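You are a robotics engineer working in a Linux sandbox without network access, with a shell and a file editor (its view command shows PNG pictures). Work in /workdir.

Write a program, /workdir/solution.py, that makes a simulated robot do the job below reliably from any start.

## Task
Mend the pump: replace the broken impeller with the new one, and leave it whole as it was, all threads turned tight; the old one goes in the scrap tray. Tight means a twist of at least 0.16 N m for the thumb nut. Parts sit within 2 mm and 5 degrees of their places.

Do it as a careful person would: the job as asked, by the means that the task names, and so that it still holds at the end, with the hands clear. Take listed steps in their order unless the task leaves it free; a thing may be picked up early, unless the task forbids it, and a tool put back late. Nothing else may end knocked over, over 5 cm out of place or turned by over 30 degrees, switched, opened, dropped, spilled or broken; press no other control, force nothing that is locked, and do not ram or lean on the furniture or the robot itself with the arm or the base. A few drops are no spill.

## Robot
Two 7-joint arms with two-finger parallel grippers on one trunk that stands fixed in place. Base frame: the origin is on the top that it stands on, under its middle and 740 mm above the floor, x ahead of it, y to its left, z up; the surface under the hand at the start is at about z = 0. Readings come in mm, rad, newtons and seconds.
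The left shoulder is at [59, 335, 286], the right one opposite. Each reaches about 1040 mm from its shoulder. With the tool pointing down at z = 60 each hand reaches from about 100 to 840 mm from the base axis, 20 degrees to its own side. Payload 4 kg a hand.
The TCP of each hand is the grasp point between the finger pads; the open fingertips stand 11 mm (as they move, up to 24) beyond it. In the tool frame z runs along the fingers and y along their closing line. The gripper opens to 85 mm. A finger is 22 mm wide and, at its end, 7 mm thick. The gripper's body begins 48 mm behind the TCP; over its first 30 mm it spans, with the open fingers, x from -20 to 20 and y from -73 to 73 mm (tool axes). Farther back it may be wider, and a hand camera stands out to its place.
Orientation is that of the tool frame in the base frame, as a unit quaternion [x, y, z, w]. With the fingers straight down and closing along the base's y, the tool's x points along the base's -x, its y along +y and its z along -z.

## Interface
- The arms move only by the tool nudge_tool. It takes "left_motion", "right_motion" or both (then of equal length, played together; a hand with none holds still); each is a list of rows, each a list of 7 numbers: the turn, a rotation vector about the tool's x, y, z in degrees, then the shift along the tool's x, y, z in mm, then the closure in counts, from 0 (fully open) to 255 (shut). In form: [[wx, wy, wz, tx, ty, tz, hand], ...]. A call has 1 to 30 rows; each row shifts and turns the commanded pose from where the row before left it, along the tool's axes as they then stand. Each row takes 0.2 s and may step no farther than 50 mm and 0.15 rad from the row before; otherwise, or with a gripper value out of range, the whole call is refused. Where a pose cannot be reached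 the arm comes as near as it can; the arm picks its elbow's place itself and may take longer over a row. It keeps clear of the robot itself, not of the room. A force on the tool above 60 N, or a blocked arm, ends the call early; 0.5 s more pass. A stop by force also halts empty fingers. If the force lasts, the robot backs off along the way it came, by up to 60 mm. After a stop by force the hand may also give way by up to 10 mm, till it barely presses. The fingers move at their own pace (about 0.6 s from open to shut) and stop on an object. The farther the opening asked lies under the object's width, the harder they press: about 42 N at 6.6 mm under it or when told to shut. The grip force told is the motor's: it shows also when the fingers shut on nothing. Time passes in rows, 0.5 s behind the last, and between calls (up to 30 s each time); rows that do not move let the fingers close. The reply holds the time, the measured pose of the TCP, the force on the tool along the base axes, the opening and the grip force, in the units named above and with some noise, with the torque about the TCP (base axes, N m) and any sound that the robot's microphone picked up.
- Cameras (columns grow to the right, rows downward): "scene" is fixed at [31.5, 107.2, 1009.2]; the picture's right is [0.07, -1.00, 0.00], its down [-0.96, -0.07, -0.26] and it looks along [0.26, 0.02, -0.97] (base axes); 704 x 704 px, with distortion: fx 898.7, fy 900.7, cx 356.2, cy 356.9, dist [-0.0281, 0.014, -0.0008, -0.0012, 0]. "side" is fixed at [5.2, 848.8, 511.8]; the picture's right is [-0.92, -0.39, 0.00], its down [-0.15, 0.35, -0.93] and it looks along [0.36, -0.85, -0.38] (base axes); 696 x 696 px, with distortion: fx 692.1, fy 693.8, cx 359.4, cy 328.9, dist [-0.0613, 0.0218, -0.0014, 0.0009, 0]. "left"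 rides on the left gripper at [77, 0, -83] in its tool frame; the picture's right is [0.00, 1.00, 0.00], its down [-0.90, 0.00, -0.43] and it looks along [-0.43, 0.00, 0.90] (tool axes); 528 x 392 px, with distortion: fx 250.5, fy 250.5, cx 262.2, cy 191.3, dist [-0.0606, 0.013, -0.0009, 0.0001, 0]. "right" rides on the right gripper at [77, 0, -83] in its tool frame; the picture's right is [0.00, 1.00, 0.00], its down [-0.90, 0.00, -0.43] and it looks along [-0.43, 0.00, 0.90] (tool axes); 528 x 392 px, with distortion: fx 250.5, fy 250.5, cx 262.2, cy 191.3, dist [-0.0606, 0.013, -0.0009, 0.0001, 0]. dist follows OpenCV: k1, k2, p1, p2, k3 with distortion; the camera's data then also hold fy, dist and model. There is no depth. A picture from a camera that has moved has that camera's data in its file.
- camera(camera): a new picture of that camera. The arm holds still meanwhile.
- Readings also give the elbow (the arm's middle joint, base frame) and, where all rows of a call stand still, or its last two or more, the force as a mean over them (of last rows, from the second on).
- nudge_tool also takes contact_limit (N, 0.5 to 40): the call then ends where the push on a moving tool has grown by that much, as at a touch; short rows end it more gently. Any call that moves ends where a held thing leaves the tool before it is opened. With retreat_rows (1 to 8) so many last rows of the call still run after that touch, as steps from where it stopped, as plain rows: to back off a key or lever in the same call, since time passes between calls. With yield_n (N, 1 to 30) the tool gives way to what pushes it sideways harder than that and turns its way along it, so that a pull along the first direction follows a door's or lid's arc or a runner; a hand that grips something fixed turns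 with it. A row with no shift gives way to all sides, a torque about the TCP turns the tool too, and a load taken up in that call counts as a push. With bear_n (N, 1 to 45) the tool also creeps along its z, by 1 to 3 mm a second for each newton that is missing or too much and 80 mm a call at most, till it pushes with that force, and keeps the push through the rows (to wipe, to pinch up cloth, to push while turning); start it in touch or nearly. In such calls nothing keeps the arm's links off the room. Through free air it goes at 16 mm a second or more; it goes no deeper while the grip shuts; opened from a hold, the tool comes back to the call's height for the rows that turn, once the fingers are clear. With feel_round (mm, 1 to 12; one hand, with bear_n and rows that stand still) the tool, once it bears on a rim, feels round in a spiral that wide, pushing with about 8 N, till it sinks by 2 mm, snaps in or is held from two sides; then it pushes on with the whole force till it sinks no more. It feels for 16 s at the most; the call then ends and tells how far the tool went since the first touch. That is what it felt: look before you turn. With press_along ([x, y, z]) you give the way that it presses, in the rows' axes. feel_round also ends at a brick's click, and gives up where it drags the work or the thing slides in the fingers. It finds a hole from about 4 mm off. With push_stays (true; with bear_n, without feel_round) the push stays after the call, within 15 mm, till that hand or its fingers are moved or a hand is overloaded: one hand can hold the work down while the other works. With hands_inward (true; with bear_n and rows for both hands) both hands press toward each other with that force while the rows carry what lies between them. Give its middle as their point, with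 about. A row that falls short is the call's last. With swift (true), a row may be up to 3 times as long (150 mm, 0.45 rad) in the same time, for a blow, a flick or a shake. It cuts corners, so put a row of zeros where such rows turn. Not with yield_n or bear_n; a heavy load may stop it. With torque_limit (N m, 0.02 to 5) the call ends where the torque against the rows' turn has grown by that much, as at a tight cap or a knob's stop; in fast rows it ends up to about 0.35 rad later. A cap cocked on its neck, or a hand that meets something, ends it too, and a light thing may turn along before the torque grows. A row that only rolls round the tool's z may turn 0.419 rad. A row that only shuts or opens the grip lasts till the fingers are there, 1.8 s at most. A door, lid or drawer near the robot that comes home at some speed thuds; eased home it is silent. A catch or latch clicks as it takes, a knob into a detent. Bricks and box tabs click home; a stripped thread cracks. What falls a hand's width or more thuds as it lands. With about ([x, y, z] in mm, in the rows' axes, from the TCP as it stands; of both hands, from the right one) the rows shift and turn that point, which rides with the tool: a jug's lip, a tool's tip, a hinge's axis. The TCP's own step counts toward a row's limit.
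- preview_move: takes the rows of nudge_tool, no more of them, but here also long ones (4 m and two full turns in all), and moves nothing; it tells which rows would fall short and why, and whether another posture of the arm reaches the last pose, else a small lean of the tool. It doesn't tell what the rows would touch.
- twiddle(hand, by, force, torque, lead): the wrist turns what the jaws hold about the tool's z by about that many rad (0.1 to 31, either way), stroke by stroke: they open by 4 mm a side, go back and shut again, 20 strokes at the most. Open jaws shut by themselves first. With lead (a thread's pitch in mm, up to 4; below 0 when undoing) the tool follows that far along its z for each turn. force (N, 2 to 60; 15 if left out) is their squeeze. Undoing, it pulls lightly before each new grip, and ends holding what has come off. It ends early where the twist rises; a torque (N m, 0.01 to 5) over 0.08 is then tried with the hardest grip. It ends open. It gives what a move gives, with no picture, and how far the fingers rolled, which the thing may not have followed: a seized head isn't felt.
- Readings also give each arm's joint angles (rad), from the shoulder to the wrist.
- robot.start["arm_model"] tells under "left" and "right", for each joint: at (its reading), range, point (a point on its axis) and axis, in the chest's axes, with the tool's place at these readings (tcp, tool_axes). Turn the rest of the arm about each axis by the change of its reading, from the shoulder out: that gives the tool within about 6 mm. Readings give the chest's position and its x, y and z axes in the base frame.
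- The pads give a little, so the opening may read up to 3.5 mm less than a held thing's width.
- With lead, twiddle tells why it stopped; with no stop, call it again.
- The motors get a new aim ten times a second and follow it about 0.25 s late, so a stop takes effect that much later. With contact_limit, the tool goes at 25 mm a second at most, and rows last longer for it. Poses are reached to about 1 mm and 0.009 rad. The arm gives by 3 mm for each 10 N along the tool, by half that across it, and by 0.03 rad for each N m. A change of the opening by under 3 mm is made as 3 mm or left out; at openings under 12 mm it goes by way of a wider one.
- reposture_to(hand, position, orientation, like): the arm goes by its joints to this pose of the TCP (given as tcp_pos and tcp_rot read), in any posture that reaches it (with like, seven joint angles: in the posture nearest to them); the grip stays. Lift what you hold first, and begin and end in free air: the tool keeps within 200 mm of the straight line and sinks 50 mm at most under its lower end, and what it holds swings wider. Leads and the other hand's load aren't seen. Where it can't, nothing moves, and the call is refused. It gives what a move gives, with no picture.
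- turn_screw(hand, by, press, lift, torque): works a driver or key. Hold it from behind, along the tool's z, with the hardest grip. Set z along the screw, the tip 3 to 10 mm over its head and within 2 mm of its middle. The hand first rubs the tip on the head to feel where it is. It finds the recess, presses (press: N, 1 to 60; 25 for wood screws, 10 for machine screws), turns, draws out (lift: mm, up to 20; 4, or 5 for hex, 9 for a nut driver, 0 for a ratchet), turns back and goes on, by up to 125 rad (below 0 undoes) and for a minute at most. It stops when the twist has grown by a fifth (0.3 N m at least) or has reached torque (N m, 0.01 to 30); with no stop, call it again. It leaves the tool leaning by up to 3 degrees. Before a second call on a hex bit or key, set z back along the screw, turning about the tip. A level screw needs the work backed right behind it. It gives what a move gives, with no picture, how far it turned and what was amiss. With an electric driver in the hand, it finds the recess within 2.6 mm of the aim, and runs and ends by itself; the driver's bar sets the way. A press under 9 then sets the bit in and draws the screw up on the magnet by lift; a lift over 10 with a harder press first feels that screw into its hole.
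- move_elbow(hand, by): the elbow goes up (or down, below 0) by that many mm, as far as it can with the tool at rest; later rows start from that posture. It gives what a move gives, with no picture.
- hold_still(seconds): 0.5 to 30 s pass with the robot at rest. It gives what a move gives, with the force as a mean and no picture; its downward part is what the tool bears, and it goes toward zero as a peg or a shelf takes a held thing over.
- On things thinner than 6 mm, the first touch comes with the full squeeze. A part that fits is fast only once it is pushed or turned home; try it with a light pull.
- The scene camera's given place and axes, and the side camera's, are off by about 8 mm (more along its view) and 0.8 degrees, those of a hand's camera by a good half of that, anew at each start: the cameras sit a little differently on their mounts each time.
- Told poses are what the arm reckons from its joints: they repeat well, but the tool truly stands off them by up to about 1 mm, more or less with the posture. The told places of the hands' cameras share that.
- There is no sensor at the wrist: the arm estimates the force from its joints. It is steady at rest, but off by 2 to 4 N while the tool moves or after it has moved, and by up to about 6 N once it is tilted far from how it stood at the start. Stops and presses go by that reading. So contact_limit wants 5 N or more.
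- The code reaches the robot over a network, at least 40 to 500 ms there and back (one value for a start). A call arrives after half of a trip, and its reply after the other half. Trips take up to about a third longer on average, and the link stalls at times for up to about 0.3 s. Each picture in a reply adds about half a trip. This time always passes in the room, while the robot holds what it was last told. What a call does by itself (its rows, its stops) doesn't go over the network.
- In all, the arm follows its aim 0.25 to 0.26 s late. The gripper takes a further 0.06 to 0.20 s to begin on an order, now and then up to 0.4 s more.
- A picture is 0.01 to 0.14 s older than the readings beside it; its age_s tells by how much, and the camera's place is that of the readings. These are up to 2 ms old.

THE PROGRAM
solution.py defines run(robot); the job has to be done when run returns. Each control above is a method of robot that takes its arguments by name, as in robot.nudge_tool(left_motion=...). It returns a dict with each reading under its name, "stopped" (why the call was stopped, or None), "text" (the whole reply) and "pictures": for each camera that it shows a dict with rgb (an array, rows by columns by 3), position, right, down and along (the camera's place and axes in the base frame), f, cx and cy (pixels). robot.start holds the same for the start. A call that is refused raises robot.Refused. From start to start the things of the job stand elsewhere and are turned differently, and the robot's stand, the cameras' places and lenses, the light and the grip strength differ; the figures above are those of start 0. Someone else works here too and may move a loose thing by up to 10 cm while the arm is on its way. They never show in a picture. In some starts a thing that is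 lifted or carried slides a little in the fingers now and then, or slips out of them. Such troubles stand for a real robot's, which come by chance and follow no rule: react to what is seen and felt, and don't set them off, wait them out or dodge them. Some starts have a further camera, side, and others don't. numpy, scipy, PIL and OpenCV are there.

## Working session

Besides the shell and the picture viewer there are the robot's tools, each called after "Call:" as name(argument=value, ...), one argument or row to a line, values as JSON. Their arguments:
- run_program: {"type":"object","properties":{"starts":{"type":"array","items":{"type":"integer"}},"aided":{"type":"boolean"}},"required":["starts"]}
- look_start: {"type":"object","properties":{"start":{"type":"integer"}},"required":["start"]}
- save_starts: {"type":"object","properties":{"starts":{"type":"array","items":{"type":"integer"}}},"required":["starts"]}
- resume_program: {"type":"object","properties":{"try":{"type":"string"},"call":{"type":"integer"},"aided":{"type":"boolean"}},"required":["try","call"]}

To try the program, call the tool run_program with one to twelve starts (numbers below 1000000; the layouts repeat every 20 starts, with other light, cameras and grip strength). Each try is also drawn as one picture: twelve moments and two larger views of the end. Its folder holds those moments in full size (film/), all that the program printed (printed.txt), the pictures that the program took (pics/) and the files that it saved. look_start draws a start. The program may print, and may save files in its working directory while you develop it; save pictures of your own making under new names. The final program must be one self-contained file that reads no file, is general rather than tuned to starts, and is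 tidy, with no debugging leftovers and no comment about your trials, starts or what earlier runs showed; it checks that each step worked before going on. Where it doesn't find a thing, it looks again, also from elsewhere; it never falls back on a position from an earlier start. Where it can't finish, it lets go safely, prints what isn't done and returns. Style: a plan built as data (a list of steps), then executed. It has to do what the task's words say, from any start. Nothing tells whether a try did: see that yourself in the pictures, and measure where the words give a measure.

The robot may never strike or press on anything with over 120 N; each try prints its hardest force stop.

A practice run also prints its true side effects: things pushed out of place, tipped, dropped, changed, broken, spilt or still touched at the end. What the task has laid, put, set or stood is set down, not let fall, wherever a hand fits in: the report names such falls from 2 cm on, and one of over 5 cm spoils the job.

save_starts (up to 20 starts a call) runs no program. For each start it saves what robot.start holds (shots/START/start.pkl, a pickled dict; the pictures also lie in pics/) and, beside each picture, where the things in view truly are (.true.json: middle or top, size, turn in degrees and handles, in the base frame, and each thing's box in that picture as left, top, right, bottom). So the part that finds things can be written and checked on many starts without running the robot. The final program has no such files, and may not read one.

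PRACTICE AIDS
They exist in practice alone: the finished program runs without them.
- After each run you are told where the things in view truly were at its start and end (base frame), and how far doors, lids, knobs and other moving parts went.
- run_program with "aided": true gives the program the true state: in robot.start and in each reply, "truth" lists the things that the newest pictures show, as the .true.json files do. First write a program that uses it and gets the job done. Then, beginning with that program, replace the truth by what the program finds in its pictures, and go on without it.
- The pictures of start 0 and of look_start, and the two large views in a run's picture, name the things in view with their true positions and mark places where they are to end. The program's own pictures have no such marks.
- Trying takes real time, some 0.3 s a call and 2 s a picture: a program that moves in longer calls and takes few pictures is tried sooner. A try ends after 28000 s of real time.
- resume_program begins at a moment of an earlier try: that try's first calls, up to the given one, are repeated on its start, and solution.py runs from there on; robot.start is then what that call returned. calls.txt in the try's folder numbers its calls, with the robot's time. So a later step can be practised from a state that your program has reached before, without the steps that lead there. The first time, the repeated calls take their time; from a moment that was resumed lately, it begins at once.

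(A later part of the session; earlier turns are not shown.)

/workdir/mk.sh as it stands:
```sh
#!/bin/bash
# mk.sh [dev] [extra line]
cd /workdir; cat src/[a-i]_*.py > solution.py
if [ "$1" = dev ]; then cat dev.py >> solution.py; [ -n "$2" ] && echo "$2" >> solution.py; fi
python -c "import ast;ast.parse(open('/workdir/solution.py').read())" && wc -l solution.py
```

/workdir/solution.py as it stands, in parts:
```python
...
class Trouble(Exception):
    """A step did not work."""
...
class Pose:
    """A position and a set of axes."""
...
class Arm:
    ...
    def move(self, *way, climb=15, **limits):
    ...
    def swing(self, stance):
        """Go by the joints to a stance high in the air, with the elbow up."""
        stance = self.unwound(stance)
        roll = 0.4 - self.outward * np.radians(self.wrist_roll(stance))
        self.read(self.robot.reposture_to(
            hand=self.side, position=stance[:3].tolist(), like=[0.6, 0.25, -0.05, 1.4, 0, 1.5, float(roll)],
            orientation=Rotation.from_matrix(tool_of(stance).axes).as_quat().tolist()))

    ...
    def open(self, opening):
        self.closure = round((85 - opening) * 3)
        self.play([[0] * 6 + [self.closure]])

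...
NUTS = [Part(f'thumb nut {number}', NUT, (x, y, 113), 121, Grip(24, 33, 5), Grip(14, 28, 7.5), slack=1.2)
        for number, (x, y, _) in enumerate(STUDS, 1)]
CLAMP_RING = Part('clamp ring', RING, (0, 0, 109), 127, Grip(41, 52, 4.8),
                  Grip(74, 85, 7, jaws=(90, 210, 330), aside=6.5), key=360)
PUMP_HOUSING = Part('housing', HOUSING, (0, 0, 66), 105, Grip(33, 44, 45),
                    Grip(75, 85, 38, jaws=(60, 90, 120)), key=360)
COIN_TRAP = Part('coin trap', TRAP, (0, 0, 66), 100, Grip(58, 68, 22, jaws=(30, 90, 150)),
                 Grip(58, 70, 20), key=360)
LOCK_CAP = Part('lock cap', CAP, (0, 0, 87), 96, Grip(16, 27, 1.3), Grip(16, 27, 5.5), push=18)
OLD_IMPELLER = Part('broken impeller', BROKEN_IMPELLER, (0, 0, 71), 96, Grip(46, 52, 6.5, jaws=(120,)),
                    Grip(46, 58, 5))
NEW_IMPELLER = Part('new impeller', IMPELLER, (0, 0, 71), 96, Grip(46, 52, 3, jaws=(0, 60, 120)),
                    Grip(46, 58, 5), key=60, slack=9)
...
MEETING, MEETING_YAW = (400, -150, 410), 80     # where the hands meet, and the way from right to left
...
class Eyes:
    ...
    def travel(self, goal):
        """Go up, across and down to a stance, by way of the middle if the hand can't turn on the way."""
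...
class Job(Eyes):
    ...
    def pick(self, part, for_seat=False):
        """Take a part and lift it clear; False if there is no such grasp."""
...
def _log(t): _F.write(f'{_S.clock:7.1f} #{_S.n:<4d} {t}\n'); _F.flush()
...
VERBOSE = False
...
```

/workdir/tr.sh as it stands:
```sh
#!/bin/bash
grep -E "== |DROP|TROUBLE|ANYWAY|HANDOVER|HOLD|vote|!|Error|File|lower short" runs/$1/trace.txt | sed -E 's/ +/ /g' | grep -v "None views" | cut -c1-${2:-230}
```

```bash
cd /workdir && ./tr.sh 035_start116 240 | grep -v "thud\|dropped\|put things" | head -90
```

```text
 717.3 #0 == take off the lock cap
 721.3 #1 == clamp ring
 739.7 #15 HOLD clamp ring hold=[-0.1 -0.6 26.7] w=40.3 ff=31.8 stance=[410.6 81.2 26.7 -14.9 -0.4] q=[ 0.4 1. -0.8 1.5 0.8 1. 1.4]
 749.0 #18 !nudge_tool stopped in row 13 (right hand): the arm was blocked (forearm on something outside); the commanded pose is now the measured one rolled=None p=[378.8 118.8 239.8] w=40.3 q=[-0.4 1.7 -1.5 1.9 0.2 0.3 1.5]
 749.0 #18 ** TROUBLE stopped in row 13 (right hand): the arm was blocked (forearm on something outside); the commanded pose is now the measured one [play < move < _drop]
 766.3 #23 lower short=7.0 off=[-0.1 -0.4] F=[-1.2 0.3 1.5]
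 781.7 #30 vote 0.164 [405. 90. 8.] views=2
 801.8 #37 ANYWAY clamp ring place=[405. 90. 8.] s=1.00 n=914 at=[413.8 87.7 0.2] tilt=0 yaw=102 low=1.6 TRUE [([403.0, 91.0, 8.0], 0)]
 801.8 #37 == clamp ring
 801.8 #37 == lock cap
 826.3 #49 !nudge_tool ['heard: pop'] None rolled=None p=[308.4 -58.6 119. ] w=15.5 q=[ 0.9 0.4 0.1 2. -0.1 0.7 0.6]
 826.3 #50 HOLD lock cap hold=[ 0.6 -0.7 25.5] w=15.5 ff=32.1 stance=[308.4 -58.6 119. -99.8 0.1] q=[ 0.9 0.4 0.1 2. -0.1 0.7 0.6]
 834.2 #54 !nudge_tool stopped in row 12 (right hand): the arm was blocked (forearm on something outside); the commanded pose is now the measured one rolled=None p=[369. 170.6 239. ] w=15.5 q=[-0.2 1.3 -1.3 1.9 -0.9 0.3 2.4]
 834.2 #54 ** TROUBLE stopped in row 12 (right hand): the arm was blocked (forearm on something outside); the commanded pose is now the measured one [play < move < _drop]
 849.1 #59 lower short=5.7 off=[-0. 0.3] F=[-2. -0.8 0.3]
 862.8 #66 vote 0.295 [130. -60. 14.] views=2
 876.1 #72 ANYWAY lock cap place=[130. -60. 14.] s=1.00 n=105 at=[129.1 -60.6 0.2] tilt=1 yaw=-1 low=0.1 TRUE [([130.0, -60.0, 7.0], 0)]
 876.1 #72 == lock cap
 876.1 #72 == thumb nut 1
 898.3 #86 HOLD thumb nut 1 hold=[ 0.2 -0.6 28.6] w=23.1 ff=31.6 stance=[180. -70. 28.6 -59.7 0.1] q=[ 0.3 1.3 -1.5 2.4 -1.7 -1.4 2.6]
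 904.1 #88 !nudge_tool ['right hand out of reach, approached as far as the arm can: row 17 (row 17: joint 6, 7 at its end (1 is at the shoulder); short by 40.0 mm and 0.035 rad)'] None rolled=None p=[328.1 93.2 218. ] w=23.1 q=[ 0.5 1.4 -2.
 904.1 #88 ** TROUBLE the arm falls short [move < travel < _drop]
 915.0 #92 lower short=5.0 off=[-0.4 -0.1] F=[0.7 0.5 1.3]
 926.4 #98 !nudge_tool ['right hand out of reach, approached as far as the arm can: row 8 (row 8: joint 6, 7 at its end (1 is at the shoulder); short by 3.0 mm and 0.14 rad)'] None rolled=None p=[178.3 -69.6 238.1] w=33.2 q=[ 0.4 1.3 -2.3 2
 926.4 #98 ** TROUBLE the arm falls short [move < travel < look_down < looks_around < likely_places < locate < stand_up < recover]
 930.6 #102 !nudge_tool ['right hand out of reach, approached as far as the arm can: row 2 (row 2: joint 6, 7 at its end (1 is at the shoulder); short by 4.0 mm and 0.122 rad)'] None rolled=None p=[179.5 -70. 224.9] w=33.2 q=[ 0.4 1.3 -2.3 
 930.6 #102 ** TROUBLE the arm falls short [move < travel < look_down < looks_around < likely_places < locate < stand_up < recover]
 934.4 #106 !nudge_tool ['right hand out of reach, approached as far as the arm can: row 2 (row 2: joint 6, 7 at its end (1 is at the shoulder); short by 5.0 mm and 0.14 rad)'] None rolled=None p=[178.7 -71. 225. ] w=33.2 q=[ 0.4 1.3 -2.3 2
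 934.4 #106 ** TROUBLE the arm falls short [move < travel < look_down < looks_around < likely_places < locate < stand_up < recover]
 934.4 #106 == thumb nut 1
 934.4 #106 == thumb nut 2
 935.6 #107 !nudge_tool ['right hand out of reach, approached as far as the arm can: row 2 (row 2: joint 6, 7 at its end (1 is at the shoulder); short by 21.0 mm and 0.052 rad)'] None rolled=None p=[188.9 -57.3 220. ] w=33.2 q=[ 0.4 1.4 -2.
 935.6 #107 ** TROUBLE the arm falls short [move < travel < reach_for < pick < _drop]
 937.8 #109 !nudge_tool ['right hand out of reach, approached as far as the arm can: row 2 (row 2: joint 6, 7 at its end (1 is at the shoulder); short by 32.0 mm and 0.0 rad)'] None rolled=None p=[190. -55.2 220. ] w=33.2 q=[ 0.4 1.4 -2.3 2
 937.8 #109 ** TROUBLE the arm falls short [move < travel < look_down < looks_around < likely_places < locate < stand_up < recover]
 939.9 #111 !nudge_tool ['right hand out of reach, approached as far as the arm can: row 2 (row 2: joint 6, 7 at its end (1 is at the shoulder); short by 33.0 mm and 0.0 rad)'] None rolled=None p=[189.3 -55.5 219.7] w=33.2 q=[ 0.4 1.4 -2.3 
 939.9 #111 ** TROUBLE the arm falls short [move < travel < look_down < looks_around < likely_places < locate < stand_up < recover]
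 942.1 #113 !nudge_tool ['right hand out of reach, approached as far as the arm can: row 2 (row 2: joint 6, 7 at its end (1 is at the shoulder); short by 33.0 mm and 0.0 rad)'] None rolled=None p=[189.2 -54.7 219.5] w=33.2 q=[ 0.4 1.4 -2.3 
 942.1 #113 ** TROUBLE the arm falls short [move < travel < look_down < looks_around < likely_places < locate < stand_up < recover]
 942.1 #113 == thumb nut 2
 942.1 #113 == housing
 957.1 #124 HOLD housing hold=[-0.1 -1.1 68.2] w=32.8 ff=31.7 stance=[240.1 119.9 68.2 -75.5 0.1] q=[ 0.5 1.4 -1.7 1.7 -1.7 -1.7 2.8]
 962.1 #126 !nudge_tool ['right hand out of reach, approached as far as the arm can: row 13 (row 13: joint 6, 7 at its end (1 is at the shoulder); short by 20.0 mm and 0.0 rad)'] None rolled=None p=[319.7 143.9 225.6] w=32.8 q=[ 0.6 1.3 -2.
 962.1 #126 ** TROUBLE the arm falls short [move < travel < _drop]
 972.4 #130 lower short=5.0 off=[0.1 0.2] F=[-1. -0.6 1.3]
 982.2 #136 !nudge_tool ['right hand out of reach, approached as far as the arm can: row 4 (row 4: joint 6, 7 at its end (1 is at the shoulder); short by 3.0 mm and 0.122 rad)'] None rolled=None p=[240.4 130.1 229.1] w=44.1 q=[ 0.6 1.3 -2. 
 982.2 #136 ** TROUBLE the arm falls short [move < travel < look_down < looks_around < likely_places < locate < stand_up < recover]
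 986.1 #140 !nudge_tool ['right hand out of reach, approached as far as the arm can: row 2 (row 2: joint 6, 7 at its end (1 is at the shoulder); short by 2.0 mm and 0.122 rad)'] None rolled=None p=[239. 129.6 224.8] w=44.1 q=[ 0.6 1.3 -2. 1
 986.1 #140 ** TROUBLE the arm falls short [move < travel < look_down < looks_around < likely_places < locate < stand_up < recover]
 991.5 #144 !nudge_tool ['right hand out of reach, approached as far as the arm can: row 2 (row 2: joint 6, 7 at its end (1 is at the shoulder); short by 3.0 mm and 0.14 rad)'] None rolled=None p=[239.2 129.6 224.7] w=44.1 q=[ 0.6 1.4 -2. 1
 991.5 #144 ** TROUBLE the arm falls short [move < travel < look_down < looks_around < likely_places < locate < stand_up < recover]
 991.5 #144 == housing
 991.5 #144 == coin trap
 1008.2 #157 HOLD coin trap hold=[-1. -0.3 40.9] w=58.0 ff=31.5 stance=[139.6 160.6 40.9 -60. -0.2] q=[ 0.8 1.5 -1.6 1.6 -1.7 -1.6 2.8]
 1013.4 #159 !nudge_tool ['right hand out of reach, approached as far as the arm can: row 15 (row 15: joint 6, 7 at its end (1 is at the shoulder); short by 33.0 mm and 0.035 rad)'] None rolled=None p=[279.4 153.2 213.2] w=57.5 q=[ 0.6 1.4 
 1013.4 #159 ** TROUBLE the arm falls short [move < travel < _drop]
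 1033.2 #168 !nudge_tool ['right hand out of reach, approached as far as the arm can: row 5 (row 5: joint 6, 7 at its end (1 is at the shoulder); short by 3.0 mm and 0.122 rad)'] None rolled=None p=[138.4 158.5 230.9] w=68.0 q=[ 0.9 1.3 -2.
 1033.2 #168 ** TROUBLE the arm falls short [move < travel < look_down < looks_around < likely_places < locate < stand_up < recover]
 1037.2 #172 !nudge_tool ['right hand out of reach, approached as far as the arm can: row 2 (row 2: joint 6, 7 at its end (1 is at the shoulder); short by 3.0 mm and 0.122 rad)'] None rolled=None p=[139. 159.2 224.6] w=68.0 q=[ 0.9 1.3 -2. 
 1037.2 #172 ** TROUBLE the arm falls short [move < travel < look_down < looks_around < likely_places < locate < stand_up < recover]
 1041.0 #176 !nudge_tool ['right hand out of reach, approached as far as the arm can: row 2 (row 2: joint 6, 7 at its end (1 is at the shoulder); short by 3.0 mm and 0.14 rad)'] None rolled=None p=[139.2 159.4 224.8] w=68.0 q=[ 0.9 1.4 -2. 
 1041.0 #176 ** TROUBLE the arm falls short [move < travel < look_down < looks_around < likely_places < locate < stand_up < recover]
 1041.0 #176 == coin trap
 1041.0 #176 == new impeller
 1059.5 #190 HOLD new impeller hold=[-0.6 -0.5 24.3] w=46.0 ff=30.7 stance=[ 316. -232.4 24.3 -121.6 -0.4] q=[-0.5 1.5 -1.7 2.4 -1.7 -1.6 2.2]
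 1065.9 #192 !nudge_tool ['right hand out of reach, approached as far as the arm can: row 19 (row 19: joint 6, 7 at its end (1 is at the shoulder); short by 11.0 mm and 0.017 rad)'] None rolled=None p=[369.3 103.5 221.3] w=46.0 q=[ 0.5 1.4 
 1065.9 #192 ** TROUBLE the arm falls short [move < travel < _drop]
 1077.2 #196 lower short=4.7 off=[0.4 0.1] F=[-1.3 -0.8 2.2]
 1088.1 #202 !nudge_tool ['right hand out of reach, approached as far as the arm can: row 6 (row 6: joint 6, 7 at its end (1 is at the shoulder); short by 3.0 mm and 0.122 rad)'] None rolled=None p=[ 378.8 -198.9 232.4] w=52.1 q=[-0.3 1.3 -
 1088.1 #202 ** TROUBLE the arm falls short [move < travel < look_down < looks_around < likely_places < locate < stand_up < recover]
 1092.2 #206 !nudge_tool ['right hand out of reach, approached as far as the arm can: row 2 (row 2: joint 6, 7 at its end (1 is at the shoulder); short by 3.0 mm and 0.122 rad)'] None rolled=None p=[ 379.6 -199.7 224.8] w=52.1 q=[-0.3 1.3 -
 1092.2 #206 ** TROUBLE the arm falls short [move < travel < look_down < looks_around < likely_places < locate < stand_up < recover]
 1096.8 #210 !nudge_tool ['right hand out of reach, approached as far as the arm can: row 2 (row 2: joint 6, 7 at its end (1 is at the shoulder); short by 4.0 mm and 0.14 rad)'] None rolled=None p=[ 379.5 -199.5 224.9] w=52.1 q=[-0.3 1.3 -2
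 1096.8 #210 ** TROUBLE the arm falls short [move < travel < look_down < looks_around < likely_places < locate < stand_up < recover]
 1096.8 #210 == new impeller
 1096.8 #210 == broken impeller
 1098.4 #211 !nudge_tool ['right hand out of reach, approached as far as the arm can: row 4 (row 4: joint 6, 7 at its end (1 is at the shoulder); short by 9.0 mm and 0.035 rad)'] None rolled=None p=[ 328.3 -102.2 203. ] w=52.1 q=[ 0. 1.4 -2
 1098.4 #211 ** TROUBLE the arm falls short [move < travel < reach_for < pick < _drop]
 1100.1 #212 == broken impeller
```

```bash
cd /workdir && cat > e19.py <<'E'
import random
random.seed()
def _drop(j, part):
    if part in _DONE: return
    _DONE.append(part); lean = _LEAN[part]
    arm = j.arm
    if not j.pick(part): return
    xy = np.array([385, -215]) + np.random.uniform(-12, 12, 2)
    j.travel([*MEETING, *arm.stance[3:]]); arm.swing([*MEETING, -100, 0])
    arm.move(np.r_[MEETING, -100, lean], np.r_[xy, 235 if lean < -90 else 170, -100, lean], climb=25)
    j.loose[part] = Pose([*xy, 0]); j.held = None; arm.open(85); j.robot.hold_still(seconds=2)
    arm.move(np.r_[MEETING, -100, lean], np.r_[MEETING, -100, 0], climb=25); arm.swing([*MEETING, -90, 0])
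    _log(f"DROP {part.name} lean {lean} from {xy}")
    raise Trouble('dropped')
def _left(j):
    j.left.stance[3] = 0; j.left.move(j.left.rest)
_DONE = []; VERBOSE = True
_LEAN = {NEW_IMPELLER: -105, CLAMP_RING: -112, LOCK_CAP: -112, NUTS[0]: -112, NUTS[1]: -50, PUMP_HOUSING: -80, COIN_TRAP: -112, OLD_IMPELLER: -100}
PLAN = [('take off the lock cap', _left)] + [(p.name, _drop, p) for p in _LEAN]
E
./mk.sh dev "RESUME='/workdir/runs/022_start116/state_0305.pkl'"; cat e19.py >> solution.py
```

```text
1667 solution.py
```

Call:
resume_program(
  try="022_start116",
  call=305,
  aided=true,
)

```text
start 116: the program ran to its end; ended at 1651 s after 402 calls; force stops 0; side effects: dp old was dropped, not set down; picture: runs/036_start116/film.png
truly, at the start (base frame, mm): pump motor middle [309.0, -59.0, 61.0], turned -84.0 degrees; new impeller middle [316.0, -232.0, 8.0], turned -31.0 degrees; coin trap middle [309.0, -59.0, 86.0], turned -84.0 degrees; pump housing middle [311.0, -75.0, 97.0], turned -84.0 degrees; clamp ring middle [308.0, -47.0, 116.0], turned -84.0 degrees; lock cap middle [309.0, -59.0, 94.0], turned -84.0 degrees; thumb nut middle [356.0, -80.0, 123.0], turned -84.0 degrees; thumb nut middle [304.0, -8.0, 123.0], turned -84.0 degrees; thumb nut middle [268.0, -88.0, 123.0], turned -84.0 degrees; broken impeller middle [309.0, -59.0, 79.0], turned -84.0 degrees; scrap tray top [147.0, 62.0, 4.0], turned -75.0 degrees; prize wheel leaflet middle [675.0, -187.0, 133.0], turned 0.0 degrees; pump leaflet middle [589.0, 140.0, 133.0], turned -90.0 degrees; crown middle [415.0, 190.0, 9.0], turned -90.0 degrees; wheel stand middle [531.0, -410.0, 50.0], turned 0.0 degrees; small tier middle [310.0, 195.0, 12.0], turned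 -90.0 degrees
truly, at the end (base frame, mm): pump motor middle [309.0, -59.0, 61.0], turned -85.0 degrees; new impeller middle [308.0, -198.0, 8.0], turned 104.0 degrees; coin trap middle [417.0, -112.0, 29.0], turned 127.0 degrees; pump housing middle [267.0, 98.0, 31.0], turned 151.0 degrees; clamp ring middle [399.0, 81.0, 8.0], turned 0.0 degrees; lock cap middle [406.0, -217.0, 8.0], turned 125.0 degrees; thumb nut middle [180.0, -70.0, 11.0], turned 20.0 degrees; thumb nut middle [381.0, -383.0, 12.0], turned -98.0 degrees; thumb nut middle [181.0, -20.0, 11.0], turned 58.0 degrees; broken impeller middle [305.0, -119.0, 35.0], turned -129.0 degrees; scrap tray top [147.0, 62.0, 4.0], turned -75.0 degrees; fountain base middle [338.0, 490.0, 40.0], turned -90.0 degrees; auger middle [230.0, 640.0, 79.0], turned -70.0 degrees; medium tier middle [253.0, 320.0, 13.0], turned -90.0 degrees; auger nut middle [215.0, 570.0, 12.0], turned -90.0 degrees; prize wheel leaflet middle [677.0, -187.0, 133.0], turned 0.0 degrees
768 Could not new impeller: dropped
864 Could not clamp ring: the arm falls short
866 Could not put things right: the arm falls short
868 Could not put things right: the arm falls short
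871 Could not put things right: the arm falls short
885 Could not lock cap: the fingers do not go round the lock cap
892 Could not thumb nut 1: the arm falls short
966 Could not thumb nut 2: dropped
997 Could not put things right: the hand cannot get at the thumb nut 2
1035 Could not put things right: the hand cannot get at the thumb nut 2
1074 Could not put things right: the hand cannot get at the thumb nut 2
1120 Could not housing: dropped
1307 Could not coin trap: dropped
1417 Could not put things right: the fingers are empty
1445 Could not put things right: the hand cannot get at the coin trap
1473 Could not put things right: the hand cannot get at the coin trap
1520 Could not broken impeller: dropped
1615 Could not put things right: the arm falls short
1618 Could not put things right: the arm falls short
1621 Could not put things right: the arm falls short
Not done: broken impeller
robot 1651 s, real 482 s, cpu 67, calls 402, pictures 100
```

```bash
cd /workdir; ls; cat mk.sh; cat tr.sh; wc -l src/*.py; cat e19.py
```

```text
cal016.pkl
col.py
dev.py
dim.py
ds.py
e1.py
e10.py
e11.py
e12.py
e13.py
e14.py
e15.py
e16.py
e17.py
e18.py
e19.py
e2.py
e3.py
e4.py
e5.py
e6.py
e7.py
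e8.py
e9.py
ed.py
glob1.py
lay.py
lens0.npy
lib0.py
lib1.py
mk.sh
mont.py
pics
rep.py
rl.py
runs
s0.py
shots
slides.py
solution.py
src
start0
t1.py
t10.py
t2.py
t3.py
t4.py
t5.py
t6.py
t7.py
t8.py
t9.py
tr.sh
v
vis.py
#!/bin/bash
# mk.sh [dev] [extra line]
cd /workdir; cat src/[a-i]_*.py > solution.py
if [ "$1" = dev ]; then cat dev.py >> solution.py; [ -n "$2" ] && echo "$2" >> solution.py; fi
python -c "import ast;ast.parse(open('/workdir/solution.py').read())" && wc -l solution.py
#!/bin/bash
grep -E "== |DROP|TROUBLE|ANYWAY|HANDOVER|HOLD|vote|!|Error|File|lower short" runs/$1/trace.txt | sed -E 's/ +/ /g' | grep -v "None views" | cut -c1-${2:-230}
   84 src/a_head.py
   69 src/b_shapes.py
  123 src/c_view.py
  224 src/d_fit.py
  149 src/e_arm.py
   71 src/f_room.py
  293 src/g_job.py
  492 src/h_hands.py
   46 src/i_plan.py
 1551 total
import random
random.seed()
def _drop(j, part):
    if part in _DONE: return
    _DONE.append(part); lean = _LEAN[part]
    arm = j.arm
    if not j.pick(part): return
    xy = np.array([385, -215]) + np.random.uniform(-12, 12, 2)
    j.travel([*MEETING, *arm.stance[3:]]); arm.swing([*MEETING, -100, 0])
    arm.move(np.r_[MEETING, -100, lean], np.r_[xy, 235 if lean < -90 else 170, -100, lean], climb=25)
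    j.loose[part] = Pose([*xy, 0]); j.held = None; arm.open(85); j.robot.hold_still(seconds=2)
    arm.move(np.r_[MEETING, -100, lean], np.r_[MEETING, -100, 0], climb=25); arm.swing([*MEETING, -90, 0])
    _log(f"DROP {part.name} lean {lean} from {xy}")
    raise Trouble('dropped')
def _left(j):
    j.left.stance[3] = 0; j.left.move(j.left.rest)
_DONE = []; VERBOSE = True
_LEAN = {NEW_IMPELLER: -105, CLAMP_RING: -112, LOCK_CAP: -112, NUTS[0]: -112, NUTS[1]: -50, PUMP_HOUSING: -80, COIN_TRAP: -112, OLD_IMPELLER: -100}
PLAN = [('take off the lock cap', _left)] + [(p.name, _drop, p) for p in _LEAN]
```

```bash
cd /workdir; cat src/a_head.py src/b_shapes.py src/c_view.py src/d_fit.py
```

```text
"""Mend the pump: strip it, scrap the broken impeller, fit the new one, rebuild and tighten it.

The right arm does the work. Things are found and measured by fitting their outlines to the
pictures of its hand camera. Lengths are in mm and angles in degrees unless said otherwise.
"""
from copy import copy
from dataclasses import dataclass, field
from itertools import chain, islice, product

import cv2
import numpy as np
from scipy import ndimage
from scipy.spatial.transform import Rotation


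class Trouble(Exception):
    """A step did not work."""


# ---------------------------------------------------------------- geometry

def rot(axis, degrees):
    return Rotation.from_euler(axis, degrees, degrees=True).as_matrix()


def wrap(angle, period=360.0):
    return (angle + period / 2) % period - period / 2


def ramp(value, low, high):
    return np.clip((value - low) / (high - low), 0.0, 1.0)


class Pose:
    """A position and a set of axes."""

    def __init__(self, pos=(0, 0, 0), axes=None, yaw=0.0):
        self.pos = np.array(pos, float)
        self.axes = rot('z', yaw) if axes is None else np.array(axes, float)

    def __call__(self, points):
        return np.asarray(points, float) @ self.axes.T + self.pos

    def __mul__(self, other):
        return Pose(self(other.pos), self.axes @ other.axes)

    def inverse(self):
        return Pose(-self.axes.T @ self.pos, self.axes.T)

    def nudged(self, shift=(0, 0, 0), turn=(0, 0, 0)):
        """Shifted along, and turned about, the outer frame's axes."""
        turned = Rotation.from_rotvec(turn, degrees=True).as_matrix() @ self.axes
        return Pose(self.pos + shift, turned)

    @property
    def xy(self):
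        return self.pos[:2]

    @property
    def yaw(self):
        return np.degrees(np.arctan2(self.axes[1, 0], self.axes[0, 0]))


def circle(radius, z, at=(0, 0), count=36):
    angles = np.linspace(0, 2 * np.pi, count, endpoint=False)
    return np.c_[at[0] + radius * np.cos(angles), at[1] + radius * np.sin(angles), np.full(count, z)]


def cylinder(radius, low, high, at=(0, 0)):
    return np.r_[circle(radius, low, at), circle(radius, high, at)]


def prism(corners, low, high):
    return np.array([[x, y, z] for z in (low, high) for x, y in corners], float)


def box(xs, ys, zs):
    return prism([(x, y) for x in xs for y in ys], *zs)


def around(points, angles):
    return [points @ rot('z', angle).T for angle in angles]


# ---------------------------------------------------------------- what things look like

@dataclass(eq=False)
class Shape:
    colour: str
    pieces: list                                 # convex solids, as their corners
    holes: list = field(default_factory=list)    # rims of dark holes, as (x, y, z, radius)
    foot_holes: list = field(default_factory=list)   # those that are seen from below
    covers: list = field(default_factory=list)   # solids that hide part of the outline
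    period: float = 0.0                          # turn after which it looks the same; 0 if round

    def solids(self, pose):
        return [pose(solid) for solid in self.pieces + self.covers]

    @property
    def middle(self):
        return self.pieces[0].mean(axis=0)

    def span(self, pose):
        """The heights of its lowest and its highest corner at this pose."""
        heights = np.concatenate(self.solids(pose))[:, 2]
        return heights.min(), heights.max()


# The pump's frame: the origin is on the table under its shaft, and x runs along the spout.
STUD_ANGLES = (60, 180, 300)
STUDS = [rot('z', angle) @ [51, 0, 0] for angle in STUD_ANGLES]
SPOUT = cylinder(11, 30, 70) @ rot('y', 90).T + [0, 0, 12]
EAR = prism([(30, -13.6), (56, -8.3), (60, -4), (60, 4), (56, 8.3), (30, 13.6)], 1.5, 3.3)
VANES = around(box((-22.8, 22.8), (-1.1, 1.1), (0, 14.8)), (0, 60, 120))

NUT = Shape('yellow', [cylinder(11.6, 8.8, 20.6), cylinder(7, 0, 8.8)], [(0, 0, 20.6, 3.1)], [(0, 0, 0, 3.1)])
CAP = Shape('red', [np.r_[cylinder(7.9, 0, 11), circle(7.4, 12.2)]], foot_holes=[(0, 0, 0, 3.1)])
TRAP = Shape('green', [cylinder(28.9, 0, 38.8)], [(0, 0, 38.8, 13.7)])
HOUSING = Shape('white', [cylinder(37.6, 0, 40.6), cylinder(16.2, 40.6, 60.6), SPOUT],
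                [(0, 0, 60.6, 13.3)], period=360)
RING = Shape('white', [cylinder(36.8, 1.5, 3.3), cylinder(20.5, 3.3, 14.7)] + around(EAR, STUD_ANGLES),
             [(0, 0, 14.7, 17.6)] + [(x, y, 3.2, 3.7) for x, y, _ in STUDS],
             [(0, 0, 1.5, 17.6)] + [(x, y, 1.5, 3.7) for x, y, _ in STUDS], period=120)
IMPELLER = Shape('blue', [cylinder(22.9, 0, 2.2)] + VANES, [(0, 0, 15.7, 3.1)], [(0, 0, 0, 3.1)], period=60)
BROKEN_IMPELLER = Shape('tan', [cylinder(22.9, 0, 2.2), cylinder(8, 0, 15.7)], [(0, 0, 15.7, 3.1)], [(0, 0, 0, 3.1)])
TRAY = Shape('yellow', [np.concatenate([np.r_[circle(9.3, 0, (x, y)), circle(11.5, 21.5, (x, y))]
                                        for x in (-31, 31) for y in (-36.2, 36.2)])], period=180)
BOARD = Shape('wood', [box((-84.7, 84.7), (-69.8, 69.8), (4, 22))], period=180,
              covers=[cylinder(42, 18, 112), SPOUT + [0, 0, 66], box((-32, 32), (-62, -20), (18, 55))]
              + [cylinder(13, 60, 140, stud) for stud in STUDS])
BARE_PUMP = Shape('wood', BOARD.pieces + [cylinder(42, 18, 66), BOARD.covers[2]]
                  + [cylinder(5, 60, 126, stud) for stud in STUDS])
THREE_NUTS = Shape('yellow', [cylinder(11.6, 121.8, 133.6, stud) for stud in STUDS],
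                   [(x, y, 133.6, 3.1) for x, y, _ in STUDS], period=120)


def fingertip(opening):
    """How far the fingertips stand beyond the TCP at this opening."""
    return 10.8 + 0.925 * (np.sqrt(57.15 ** 2 - (37.6 - (85 - opening) / 2) ** 2) - 43.04)


def finger_solids(opening):
    """The fingers and their links as convex solids in the tool frame."""
    tip, half = fingertip(opening), opening / 2
    pad = box((-11, 11), (half, half + 8), (tip - 38, tip))
    knuckle = np.r_[box((-14, 14), (half + 6, half + 17), (tip - 19, tip - 19)),
                    box((-14, 14), (half + 3, half + 34), (tip - 56, tip - 50))]
    link = np.r_[box((-19, 19), (half + 10, half + 40), (tip - 60, tip - 45)),
                 box((-19, 19), (8, 66), (-75, -75))]
    palm = box((-22, 22), (-45, 45), (-75, -55))
    return [solid * [1, side, 1] for solid in (pad, knuckle, link) for side in (1, -1)] + [palm]


# ---------------------------------------------------------------- pictures

def mat_colour(rgb, hint=None):
    """The mat's colour in this picture: its commonest tint, near the hinted one if given."""
    pixels = rgb[::3, ::3].reshape(-1, 3)
    logs = np.log(pixels)
    tints = logs[:, [0, 2]] - logs[:, [1]]
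    if hint is None:
        greenish = tints.sum(axis=1) < -0.1
        tint = np.median(tints[greenish], axis=0)
    else:
        tint = np.log(hint[[0, 2]] / hint[1])
    for radius in (0.07, 0.05, 0.04):
        near = (np.linalg.norm(tints - tint, axis=1) < radius) & (pixels[:, 1] > 55)
        if near.mean() < 0.03:
            return hint
        tint = tints[near].mean(axis=0)
    return np.median(pixels[near], axis=0)


class Lens:
    """How a camera differs from what is told of it: its place on its mount and its focal length."""

    def __init__(self):
        self.adjust(np.zeros(7))

    def adjust(self, errors):
        self.errors = np.array(errors)
        self.mount = Pose().nudged(errors[:3], errors[3:6])
        self.zoom = 1 + errors[6] / 100


class View:
    """A picture with its camera, and its colours measured against the mat's."""

    def __init__(self, picture, lens, mat_hint=None, hiding=()):
        axes = np.array([picture['right'], picture['down'], picture['along']], float).T
        self.told = Pose(picture['position'], axes)
        self.lens = lens
        self.focal = np.array([picture['f'], picture.get('fy', picture['f'])], float)
        self.centre = np.array([picture['cx'], picture['cy']], float)
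        self.dist = np.array(picture.get('dist', np.zeros(5)), float)
        rgb = cv2.GaussianBlur(np.asarray(picture['rgb'], np.float32), (0, 0), 0.7) + 4
        self.mat = mat_colour(rgb, mat_hint)
        self.rgb = rgb / self.mat.astype(np.float32)
        self.size = rgb.shape[:2]
        self.hidden = self.paint(hiding, grow=2)
        self.maps = {}

    @property
    def camera(self):
        return self.told * self.lens.mount

    def project(self, points):
        local = self.camera.inverse()(points)
        flat = np.clip(local[..., :2] / np.maximum(local[..., 2:], 1.0), -3, 3)
        k1, k2, p1, p2, k3 = self.dist
        x, y = flat[..., 0], flat[..., 1]
        r2 = np.minimum(x * x + y * y, 2.5)
        gain = 1 + r2 * (k1 + r2 * (k2 + r2 * k3))
        bent = np.stack([x * gain + 2 * p1 * x * y + p2 * (r2 + 2 * x * x),
                         y * gain + 2 * p2 * x * y + p1 * (r2 + 2 * y * y)], axis=-1)
        return bent * self.focal * self.lens.zoom + self.centre

    def on_level(self, pixel, z):
        """Where a pixel's ray meets the level z."""
        bent = (np.reshape(pixel, (1, 1, 2)) - self.centre) / (self.focal * self.lens.zoom)
        flat = cv2.undistortPoints(bent, np.eye(3), self.dist).ravel()
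        camera = self.camera
        ray = camera.axes @ [*flat, 1.0]
        return camera.pos + ray * (z - camera.pos[2]) / min(ray[2], -1e-3)

    def paint(self, solids, grow=0):
        """A mask of the pixels that these convex solids cover."""
        mask = np.zeros(self.size, np.uint8)
        for solid in solids:
            hull = cv2.convexHull(np.round(self.project(solid) * 16).astype(np.int32))
            cv2.fillConvexPoly(mask, hull, 1, shift=4)
        return cv2.dilate(mask, np.ones((2 * grow + 1,) * 2, np.uint8)) > 0

    def behind(self, solids):
        """The same view, less what these solids hide."""
        view = copy(self)
        view.hidden = self.hidden | self.paint(solids, grow=2)
        return view

    def shows(self, pixels, margin=3):
        """Which of these pixels lie in the picture and clear of the fingers."""
        limits = np.array(self.size[::-1]) - 1
        inside = ((pixels >= margin) & (pixels <= limits - margin)).all(axis=-1)
        return inside & ~self.at(self.hidden, pixels)

    def at(self, image, pixels):
        nearest = np.clip(np.round(pixels).astype(int), 0, np.array(self.size[::-1]) - 1)
        return image[nearest[..., 1], nearest[..., 0]]

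    def share(self, colour):
        """How much each pixel, from 0 to 1, is of this colour."""
        if colour not in self.maps:
            logs = np.log(self.rgb)
            if colour == 'mat':
                logs = cv2.GaussianBlur(logs, (0, 0), 1.2)
            red, blue = logs[..., 0] - logs[..., 1], logs[..., 2] - logs[..., 1]
            self.maps[colour] = COLOURS[colour](red, blue, logs.mean(axis=2)).astype(np.float32)
        return self.maps[colour]


# Colours by log(red / green), log(blue / green) and log(brightness), all relative to the mat.
COLOURS = {
    'wood': lambda r, b, v: (ramp(r, .14, .24) * ramp(r, .58, .48)
                             * ramp(b, -.08, -.16) * ramp(b, -.65, -.5)),
    'tan': lambda r, b, v: ramp(r, .12, .22) * ramp(b, -.1, -.18) * ramp(b, -.58, -.42),
    'yellow': lambda r, b, v: ramp(b, -.3, -.55) * ramp(r, -.05, .05) * ramp(r, .7, .6),
    'blue': lambda r, b, v: ramp(b - r, .25, .55) * ramp(r, -.05, -.2) * ramp(b, .03, .12),
    'green': lambda r, b, v: ramp(-r - b, .2, .45) * ramp(r, -.05, -.15) * ramp(b, -.05, -.15),
    'red': lambda r, b, v: ramp(r, .4, .7) * ramp(b, -.4, -.25),
    'white': lambda r, b, v: (np.maximum(ramp(v, .15, .3), ramp(r + b, .05, .11) * ramp(v, -.35, -.15))
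                              * ramp(np.hypot(r - .1, b - .03), .26, .18)),
    'mat': lambda r, b, v: (ramp(np.abs(r + b + .01), .085, .065) * ramp(np.abs(r - b - .05), .21, .17)
                            * ramp(v, -.7, -.55) * ramp(v, .6, .5)),
}


# ---------------------------------------------------------------- fitting shapes to pictures

def outline(shape, pose, view):
    """Visible points of the shape's outline and holes: (own points, outward normals, on a hole?)."""
    points, normals, on_hole = [], [], []
    solids = [pose(piece) for piece in shape.pieces]
    for index, piece in enumerate(shape.pieces):
        pixels = view.project(solids[index])
        corners = cv2.convexHull(pixels.astype(np.float32), returnPoints=False).ravel()
        corners = np.r_[corners, corners[0]]
        run = np.r_[0, np.cumsum(np.linalg.norm(np.diff(pixels[corners], axis=0), axis=1))]
        marks = np.arange(0.7, min(run[-1], 4000), 2.0)
        own, ahead = (np.stack([np.interp(marks + step, run, piece[corners, axis]) for axis in range(3)], 1)
                      for step in (0, 0.2))
        here = view.project(pose(own))
        along = view.project(pose(ahead)) - here
        normal = along[:, ::-1] * [1, -1] / (np.linalg.norm(along, axis=1, keepdims=True) + 1e-9)
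        normal *= np.sign(((here - pixels.mean(axis=0)) * normal).sum(axis=1, keepdims=True))
        others = view.paint(solids[:index] + solids[index + 1:] + [pose(cover) for cover in shape.covers])
        keep = ~view.at(others, here + 1.5 * normal) & ~view.at(others, here + 3 * normal)
        points.append(own[keep])
        normals.append(normal[keep])
        on_hole.append(np.zeros(keep.sum(), bool))
    eye = pose.inverse()(view.camera.pos) - shape.middle
    facing = eye[2] / np.linalg.norm(eye)
    for x, y, z, radius in shape.holes if facing > 0.25 else shape.foot_holes if facing < -0.25 else []:
        own = circle(radius, z, (x, y), 18 if radius < 6 else 48)
        here = view.project(pose(own))
        along = np.roll(here, -1, axis=0) - np.roll(here, 1, axis=0)
        normal = along[:, ::-1] * [1, -1] / (np.linalg.norm(along, axis=1, keepdims=True) + 1e-9)
        points.append(own)
        normals.append(normal * np.sign(((here.mean(axis=0) - here) * normal).sum(axis=1, keepdims=True)))
        on_hole.append(np.ones(len(own), bool))
    points, normals, on_hole = (np.concatenate(part) for part in (points, normals, on_hole))
    here = view.project(pose(points))
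    keep = view.shows(here - 2 * normals) & view.shows(here + 2 * normals)
    return points[keep], normals[keep], on_hole[keep]


def find_edges(shape, pose, view, reach):
    """For each outline point, the edge of the shape's colour within reach pixels across it."""
    points, normals, on_hole = outline(shape, pose, view)
    if not len(points):
        return points, normals, normals, on_hole, on_hole
    here = view.project(pose(points))
    steps = np.arange(-reach - 2.5, reach + 2.6, 0.5)
    grid = (here[:, None] + steps[None, :, None] * normals[:, None]).astype(np.float32)
    rgb, share = (cv2.remap(image, grid[..., 0], grid[..., 1], cv2.INTER_LINEAR, None, cv2.BORDER_REPLICATE)
                  for image in (view.rgb, view.share(shape.colour)))
    slope = np.linalg.norm(rgb[:, 2:] - rgb[:, :-2], axis=2)[:, 3:-3]
    light = rgb.sum(axis=2)
    leaves = share[:, :-8] - share[:, 8:]
    darkens = ramp(light[:, 1:-7] / light[:, 7:-1], 1.05, 1.5)
    score = np.sqrt(slope) * np.where(on_hole[:, None], darkens, leaves)
    peak = (slope[:, 1:-1] >= slope[:, :-2]) & (slope[:, 1:-1] > slope[:, 2:])
    offsets = steps[5:-5]
    score = score[:, 1:-1] * peak * np.exp(-0.5 * (offsets / (reach + 1.0)) ** 2)
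    rows, best = np.arange(len(points)), score.argmax(axis=1)
    before, top, after = (slope[rows, best + shift] for shift in range(3))
    offset = offsets[best] + 0.25 * np.clip((after - before) / (2 * top - before - after + 1e-9), -1, 1)
    return points, normals, here + offset[:, None] * normals, on_hole, score[rows, best] > 0.06


@dataclass
class Fit:
    pose: Pose
    support: float      # share of the visible outline that lies on an edge
    count: int          # how many points do


def fit(shapes, pose, views, give, reaches=(5, 3, 2, 2), lens_give=(0,) * 7):
    """Fit shapes that share one pose to the views.

    give tells how far each of x, y, z and the turns about them may stray (0 holds it).
    With lens_give, the views' lens is adjusted as well.
    """
    lens = views[0].lens
    give = np.r_[give, 0.3, 0.5, lens_give]
    free = give > 0
    values = np.r_[np.zeros(8), lens.errors]

    def apply(chosen):
        values[free] = chosen
        if free[8:].any():
            lens.adjust(values[8:])
        return pose.nudged(values[:3], values[3:6])

    def misses(chosen, matches):
        moved, result = apply(chosen), []
        for view, (points, normals, edges, on_hole, found) in matches:
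            across = ((view.project(moved(points[found])) - edges[found]) * normals[found]).sum(axis=1)
            result.append(across + np.where(on_hole[found], values[7], values[6]))
        return np.concatenate(result)

    best = values[free]
    for reach in reaches:
        matches = [(view, find_edges(shape, apply(best), view, reach)) for view in views for shape in shapes]
        total = sum(len(match[0]) for _, match in matches)
        if total < 8:
            return Fit(apply(best), 0.0, 0)
        for _ in range(4):
            miss = misses(best, matches)
            slopes = np.stack([misses(best + step, matches) - miss for step in 0.01 * np.eye(len(best))], 1) / 0.01
            weight = 1 / (1 + (miss / (0.25 * reach)) ** 2)
            prior = 1 / give[free] ** 2
            best = best - np.linalg.solve((slopes.T * weight) @ slopes + np.diag(prior),
                                          (slopes.T * weight) @ miss + prior * best)
    count = int((np.abs(misses(best, matches)) < 1.0).sum())
    return Fit(apply(best), count / total, count)


def centred(shape, place, axes):
    """The pose in which a shape with these axes has its middle at a place."""
    return Pose(place - axes @ shape.middle, axes)


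def match_outline(shape, pose, view, window, turns):
    """Slide the shape's silhouette over the picture, at each of the turns: (score, best pose)."""
    votes = np.where(view.hidden, 0, 2 * view.share(shape.colour) - 1).astype(np.float32)
    anchor = pose(shape.middle)
    best = -1.0, pose
    for turn in turns:
        turned = centred(shape, anchor, rot('z', turn) @ pose.axes)
        body = view.paint([turned(piece) for piece in shape.pieces])
        if body.sum() < 12:
            continue
        band = int(np.clip(np.sqrt(body.sum()) / 8, 2, 7))
        brush = cv2.getStructuringElement(cv2.MORPH_ELLIPSE, (2 * band + 1,) * 2)
        clear = ~view.paint([turned(cover) for cover in shape.covers])
        inner = body & (cv2.erode(body.astype(np.uint8), brush) == 0) & clear
        outer = ~body & (cv2.dilate(body.astype(np.uint8), brush) > 0) & clear
        stencil = (inner / max(inner.sum(), 1) - outer / max(outer.sum(), 1)).astype(np.float32) / 2
        left, top, wide, high = cv2.boundingRect((inner | outer).astype(np.uint8))
        if not wide:
            continue
        area = np.pad(votes, window)[top:top + high + 2 * window, left:left + wide + 2 * window]
        scores = cv2.matchTemplate(area, stencil[top:top + high, left:left + wide], cv2.TM_CCORR)
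        _, score, _, shift = cv2.minMaxLoc(scores)
        if score > best[0]:
            moved = view.on_level(view.project(anchor) + shift - window, anchor[2])
            best = score, turned.nudged(moved - anchor)
    return best


def vane_yaw(pose, view):
    """An impeller's yaw, from the bright top edges of its vanes."""
    yaws = np.arange(0, 360, 1.5)
    tops = np.stack([circle(radius, 14.8, count=len(yaws)) for radius in range(10, 22, 2)]) + pose.pos
    pixels = view.project(tops).astype(np.float32)
    light = cv2.remap(view.rgb, pixels[..., 0], pixels[..., 1], cv2.INTER_LINEAR).sum(axis=(0, 2))
    ridge = light - np.maximum(np.roll(light, 7), np.roll(light, -7))
    folded = ndimage.gaussian_filter1d(ridge.reshape(6, -1).sum(axis=0), 1.5, mode='wrap')
    return pose.yaw + wrap(yaws[folded.argmax()] - pose.yaw, 60)


UPRIGHT = (30, 30, 0, 0, 0, 0)


def settle_on(shape, pose, view, window):
    """The shape, upright at the pose's height, within window pixels of that pose; or None.

    It keeps the pose's yaw unless the view speaks for another.
    """
    turns = wrap(np.arange(0, shape.period, 6), shape.period) if shape.period else [0]
    score, match = match_outline(shape, pose, view, window, turns)
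    if score < 0.3:
        return None
    if shape is IMPELLER:
        match = fit([shape], match, [view], UPRIGHT, (4, 2)).pose
        return fit([shape], Pose(match.pos, yaw=vane_yaw(match, view)), [view], UPRIGHT, (2, 2))
    if not shape.period:
        return fit([shape], match, [view], UPRIGHT)
    turned = fit([shape], match, [view], (*UPRIGHT[:5], 20))
    unturned = fit([shape], Pose(turned.pose.pos, pose.axes), [view], (*UPRIGHT[:5], 0.4))
    return turned if turned.count > unturned.count + 10 else unturned


def patches(shape, view, z):
    """How much each pixel is the middle of a patch of the shape's colour and size; and that size."""
    radius = np.linalg.norm(shape.pieces[0][:, :2], axis=1).max()
    scale = radius * view.focal[0] / (view.camera.pos[2] - z)
    share = np.where(view.hidden, 0, view.share(shape.colour)).astype(np.float32)
    return cv2.GaussianBlur(share, (0, 0), 0.6 * scale) - cv2.GaussianBlur(share, (0, 0), 1.2 * scale), scale


def search(shape, view, z, allowed):
    """All places in a view where the shape seems to stand at height z, best first."""
    middle = shape.middle[2] + z
    blob, scale = patches(shape, view, middle)
    peaks = np.argwhere((blob == ndimage.maximum_filter(blob, int(scale) + 3)) & (blob > 0.04))
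    places = [view.on_level(peak[::-1].astype(float), middle) for peak in
              sorted(peaks, key=lambda peak: -blob[tuple(peak)])]
    fits = [settle_on(shape, Pose([*place[:2], z]), view, int(0.6 * scale) + 3)
            for place in [place for place in places if allowed(place[:2])][:8]]
    return sorted((found for found in fits if found), key=lambda found: -found.support)


def likeliest_place(shape, views, floor, odds):
    """Where above these floor points the views agree best on a patch like the shape: (vote, place)."""
    maps = [patches(shape, view, 30)[0] for view in views]
    best = 0, None
    for z in range(8, 130, 6):
        places = floor + (0, 0, z)
        pixels = [view.project(places) for view in views]
        seen = np.array([view.shows(spots) for view, spots in zip(views, pixels)])
        votes = np.array([view.at(image, spots) for view, image, spots in zip(views, maps, pixels)]) * seen
        vote = odds * votes.sum(axis=0) / (seen.sum(axis=0) + 1) * (seen.sum(axis=0) > 1)
        best = max(best, (vote.max(), places[vote.argmax()]), key=lambda option: option[0])
    return best


def fit_any_way(shape, place, views):
    """The best fit of a shape with its middle near a place, whichever way it lies."""
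    spins = np.arange(0, shape.period or 1, 15)
    matches = []
    for way in chain(product([0], (0, 180), spins), product(range(0, 360, 30), (45, 90, 135), spins[::3])):
        pose = centred(shape, place, Rotation.from_euler('ZYZ', way, degrees=True).as_matrix())
        scores, poses = zip(*(match_outline(shape, pose, view, 15, [0]) for view in views))
        matches.append((sum(scores), Pose(np.mean([found.pos for found in poses], axis=0), pose.axes)))
    matches.sort(key=lambda match: -match[0])
    fits = [fit([shape], pose, views, (10,) * 6, (8, 5, 3, 2)) for _, pose in matches[:38]]
    return max(fits, key=lambda found: found.count * found.support ** 2)
```

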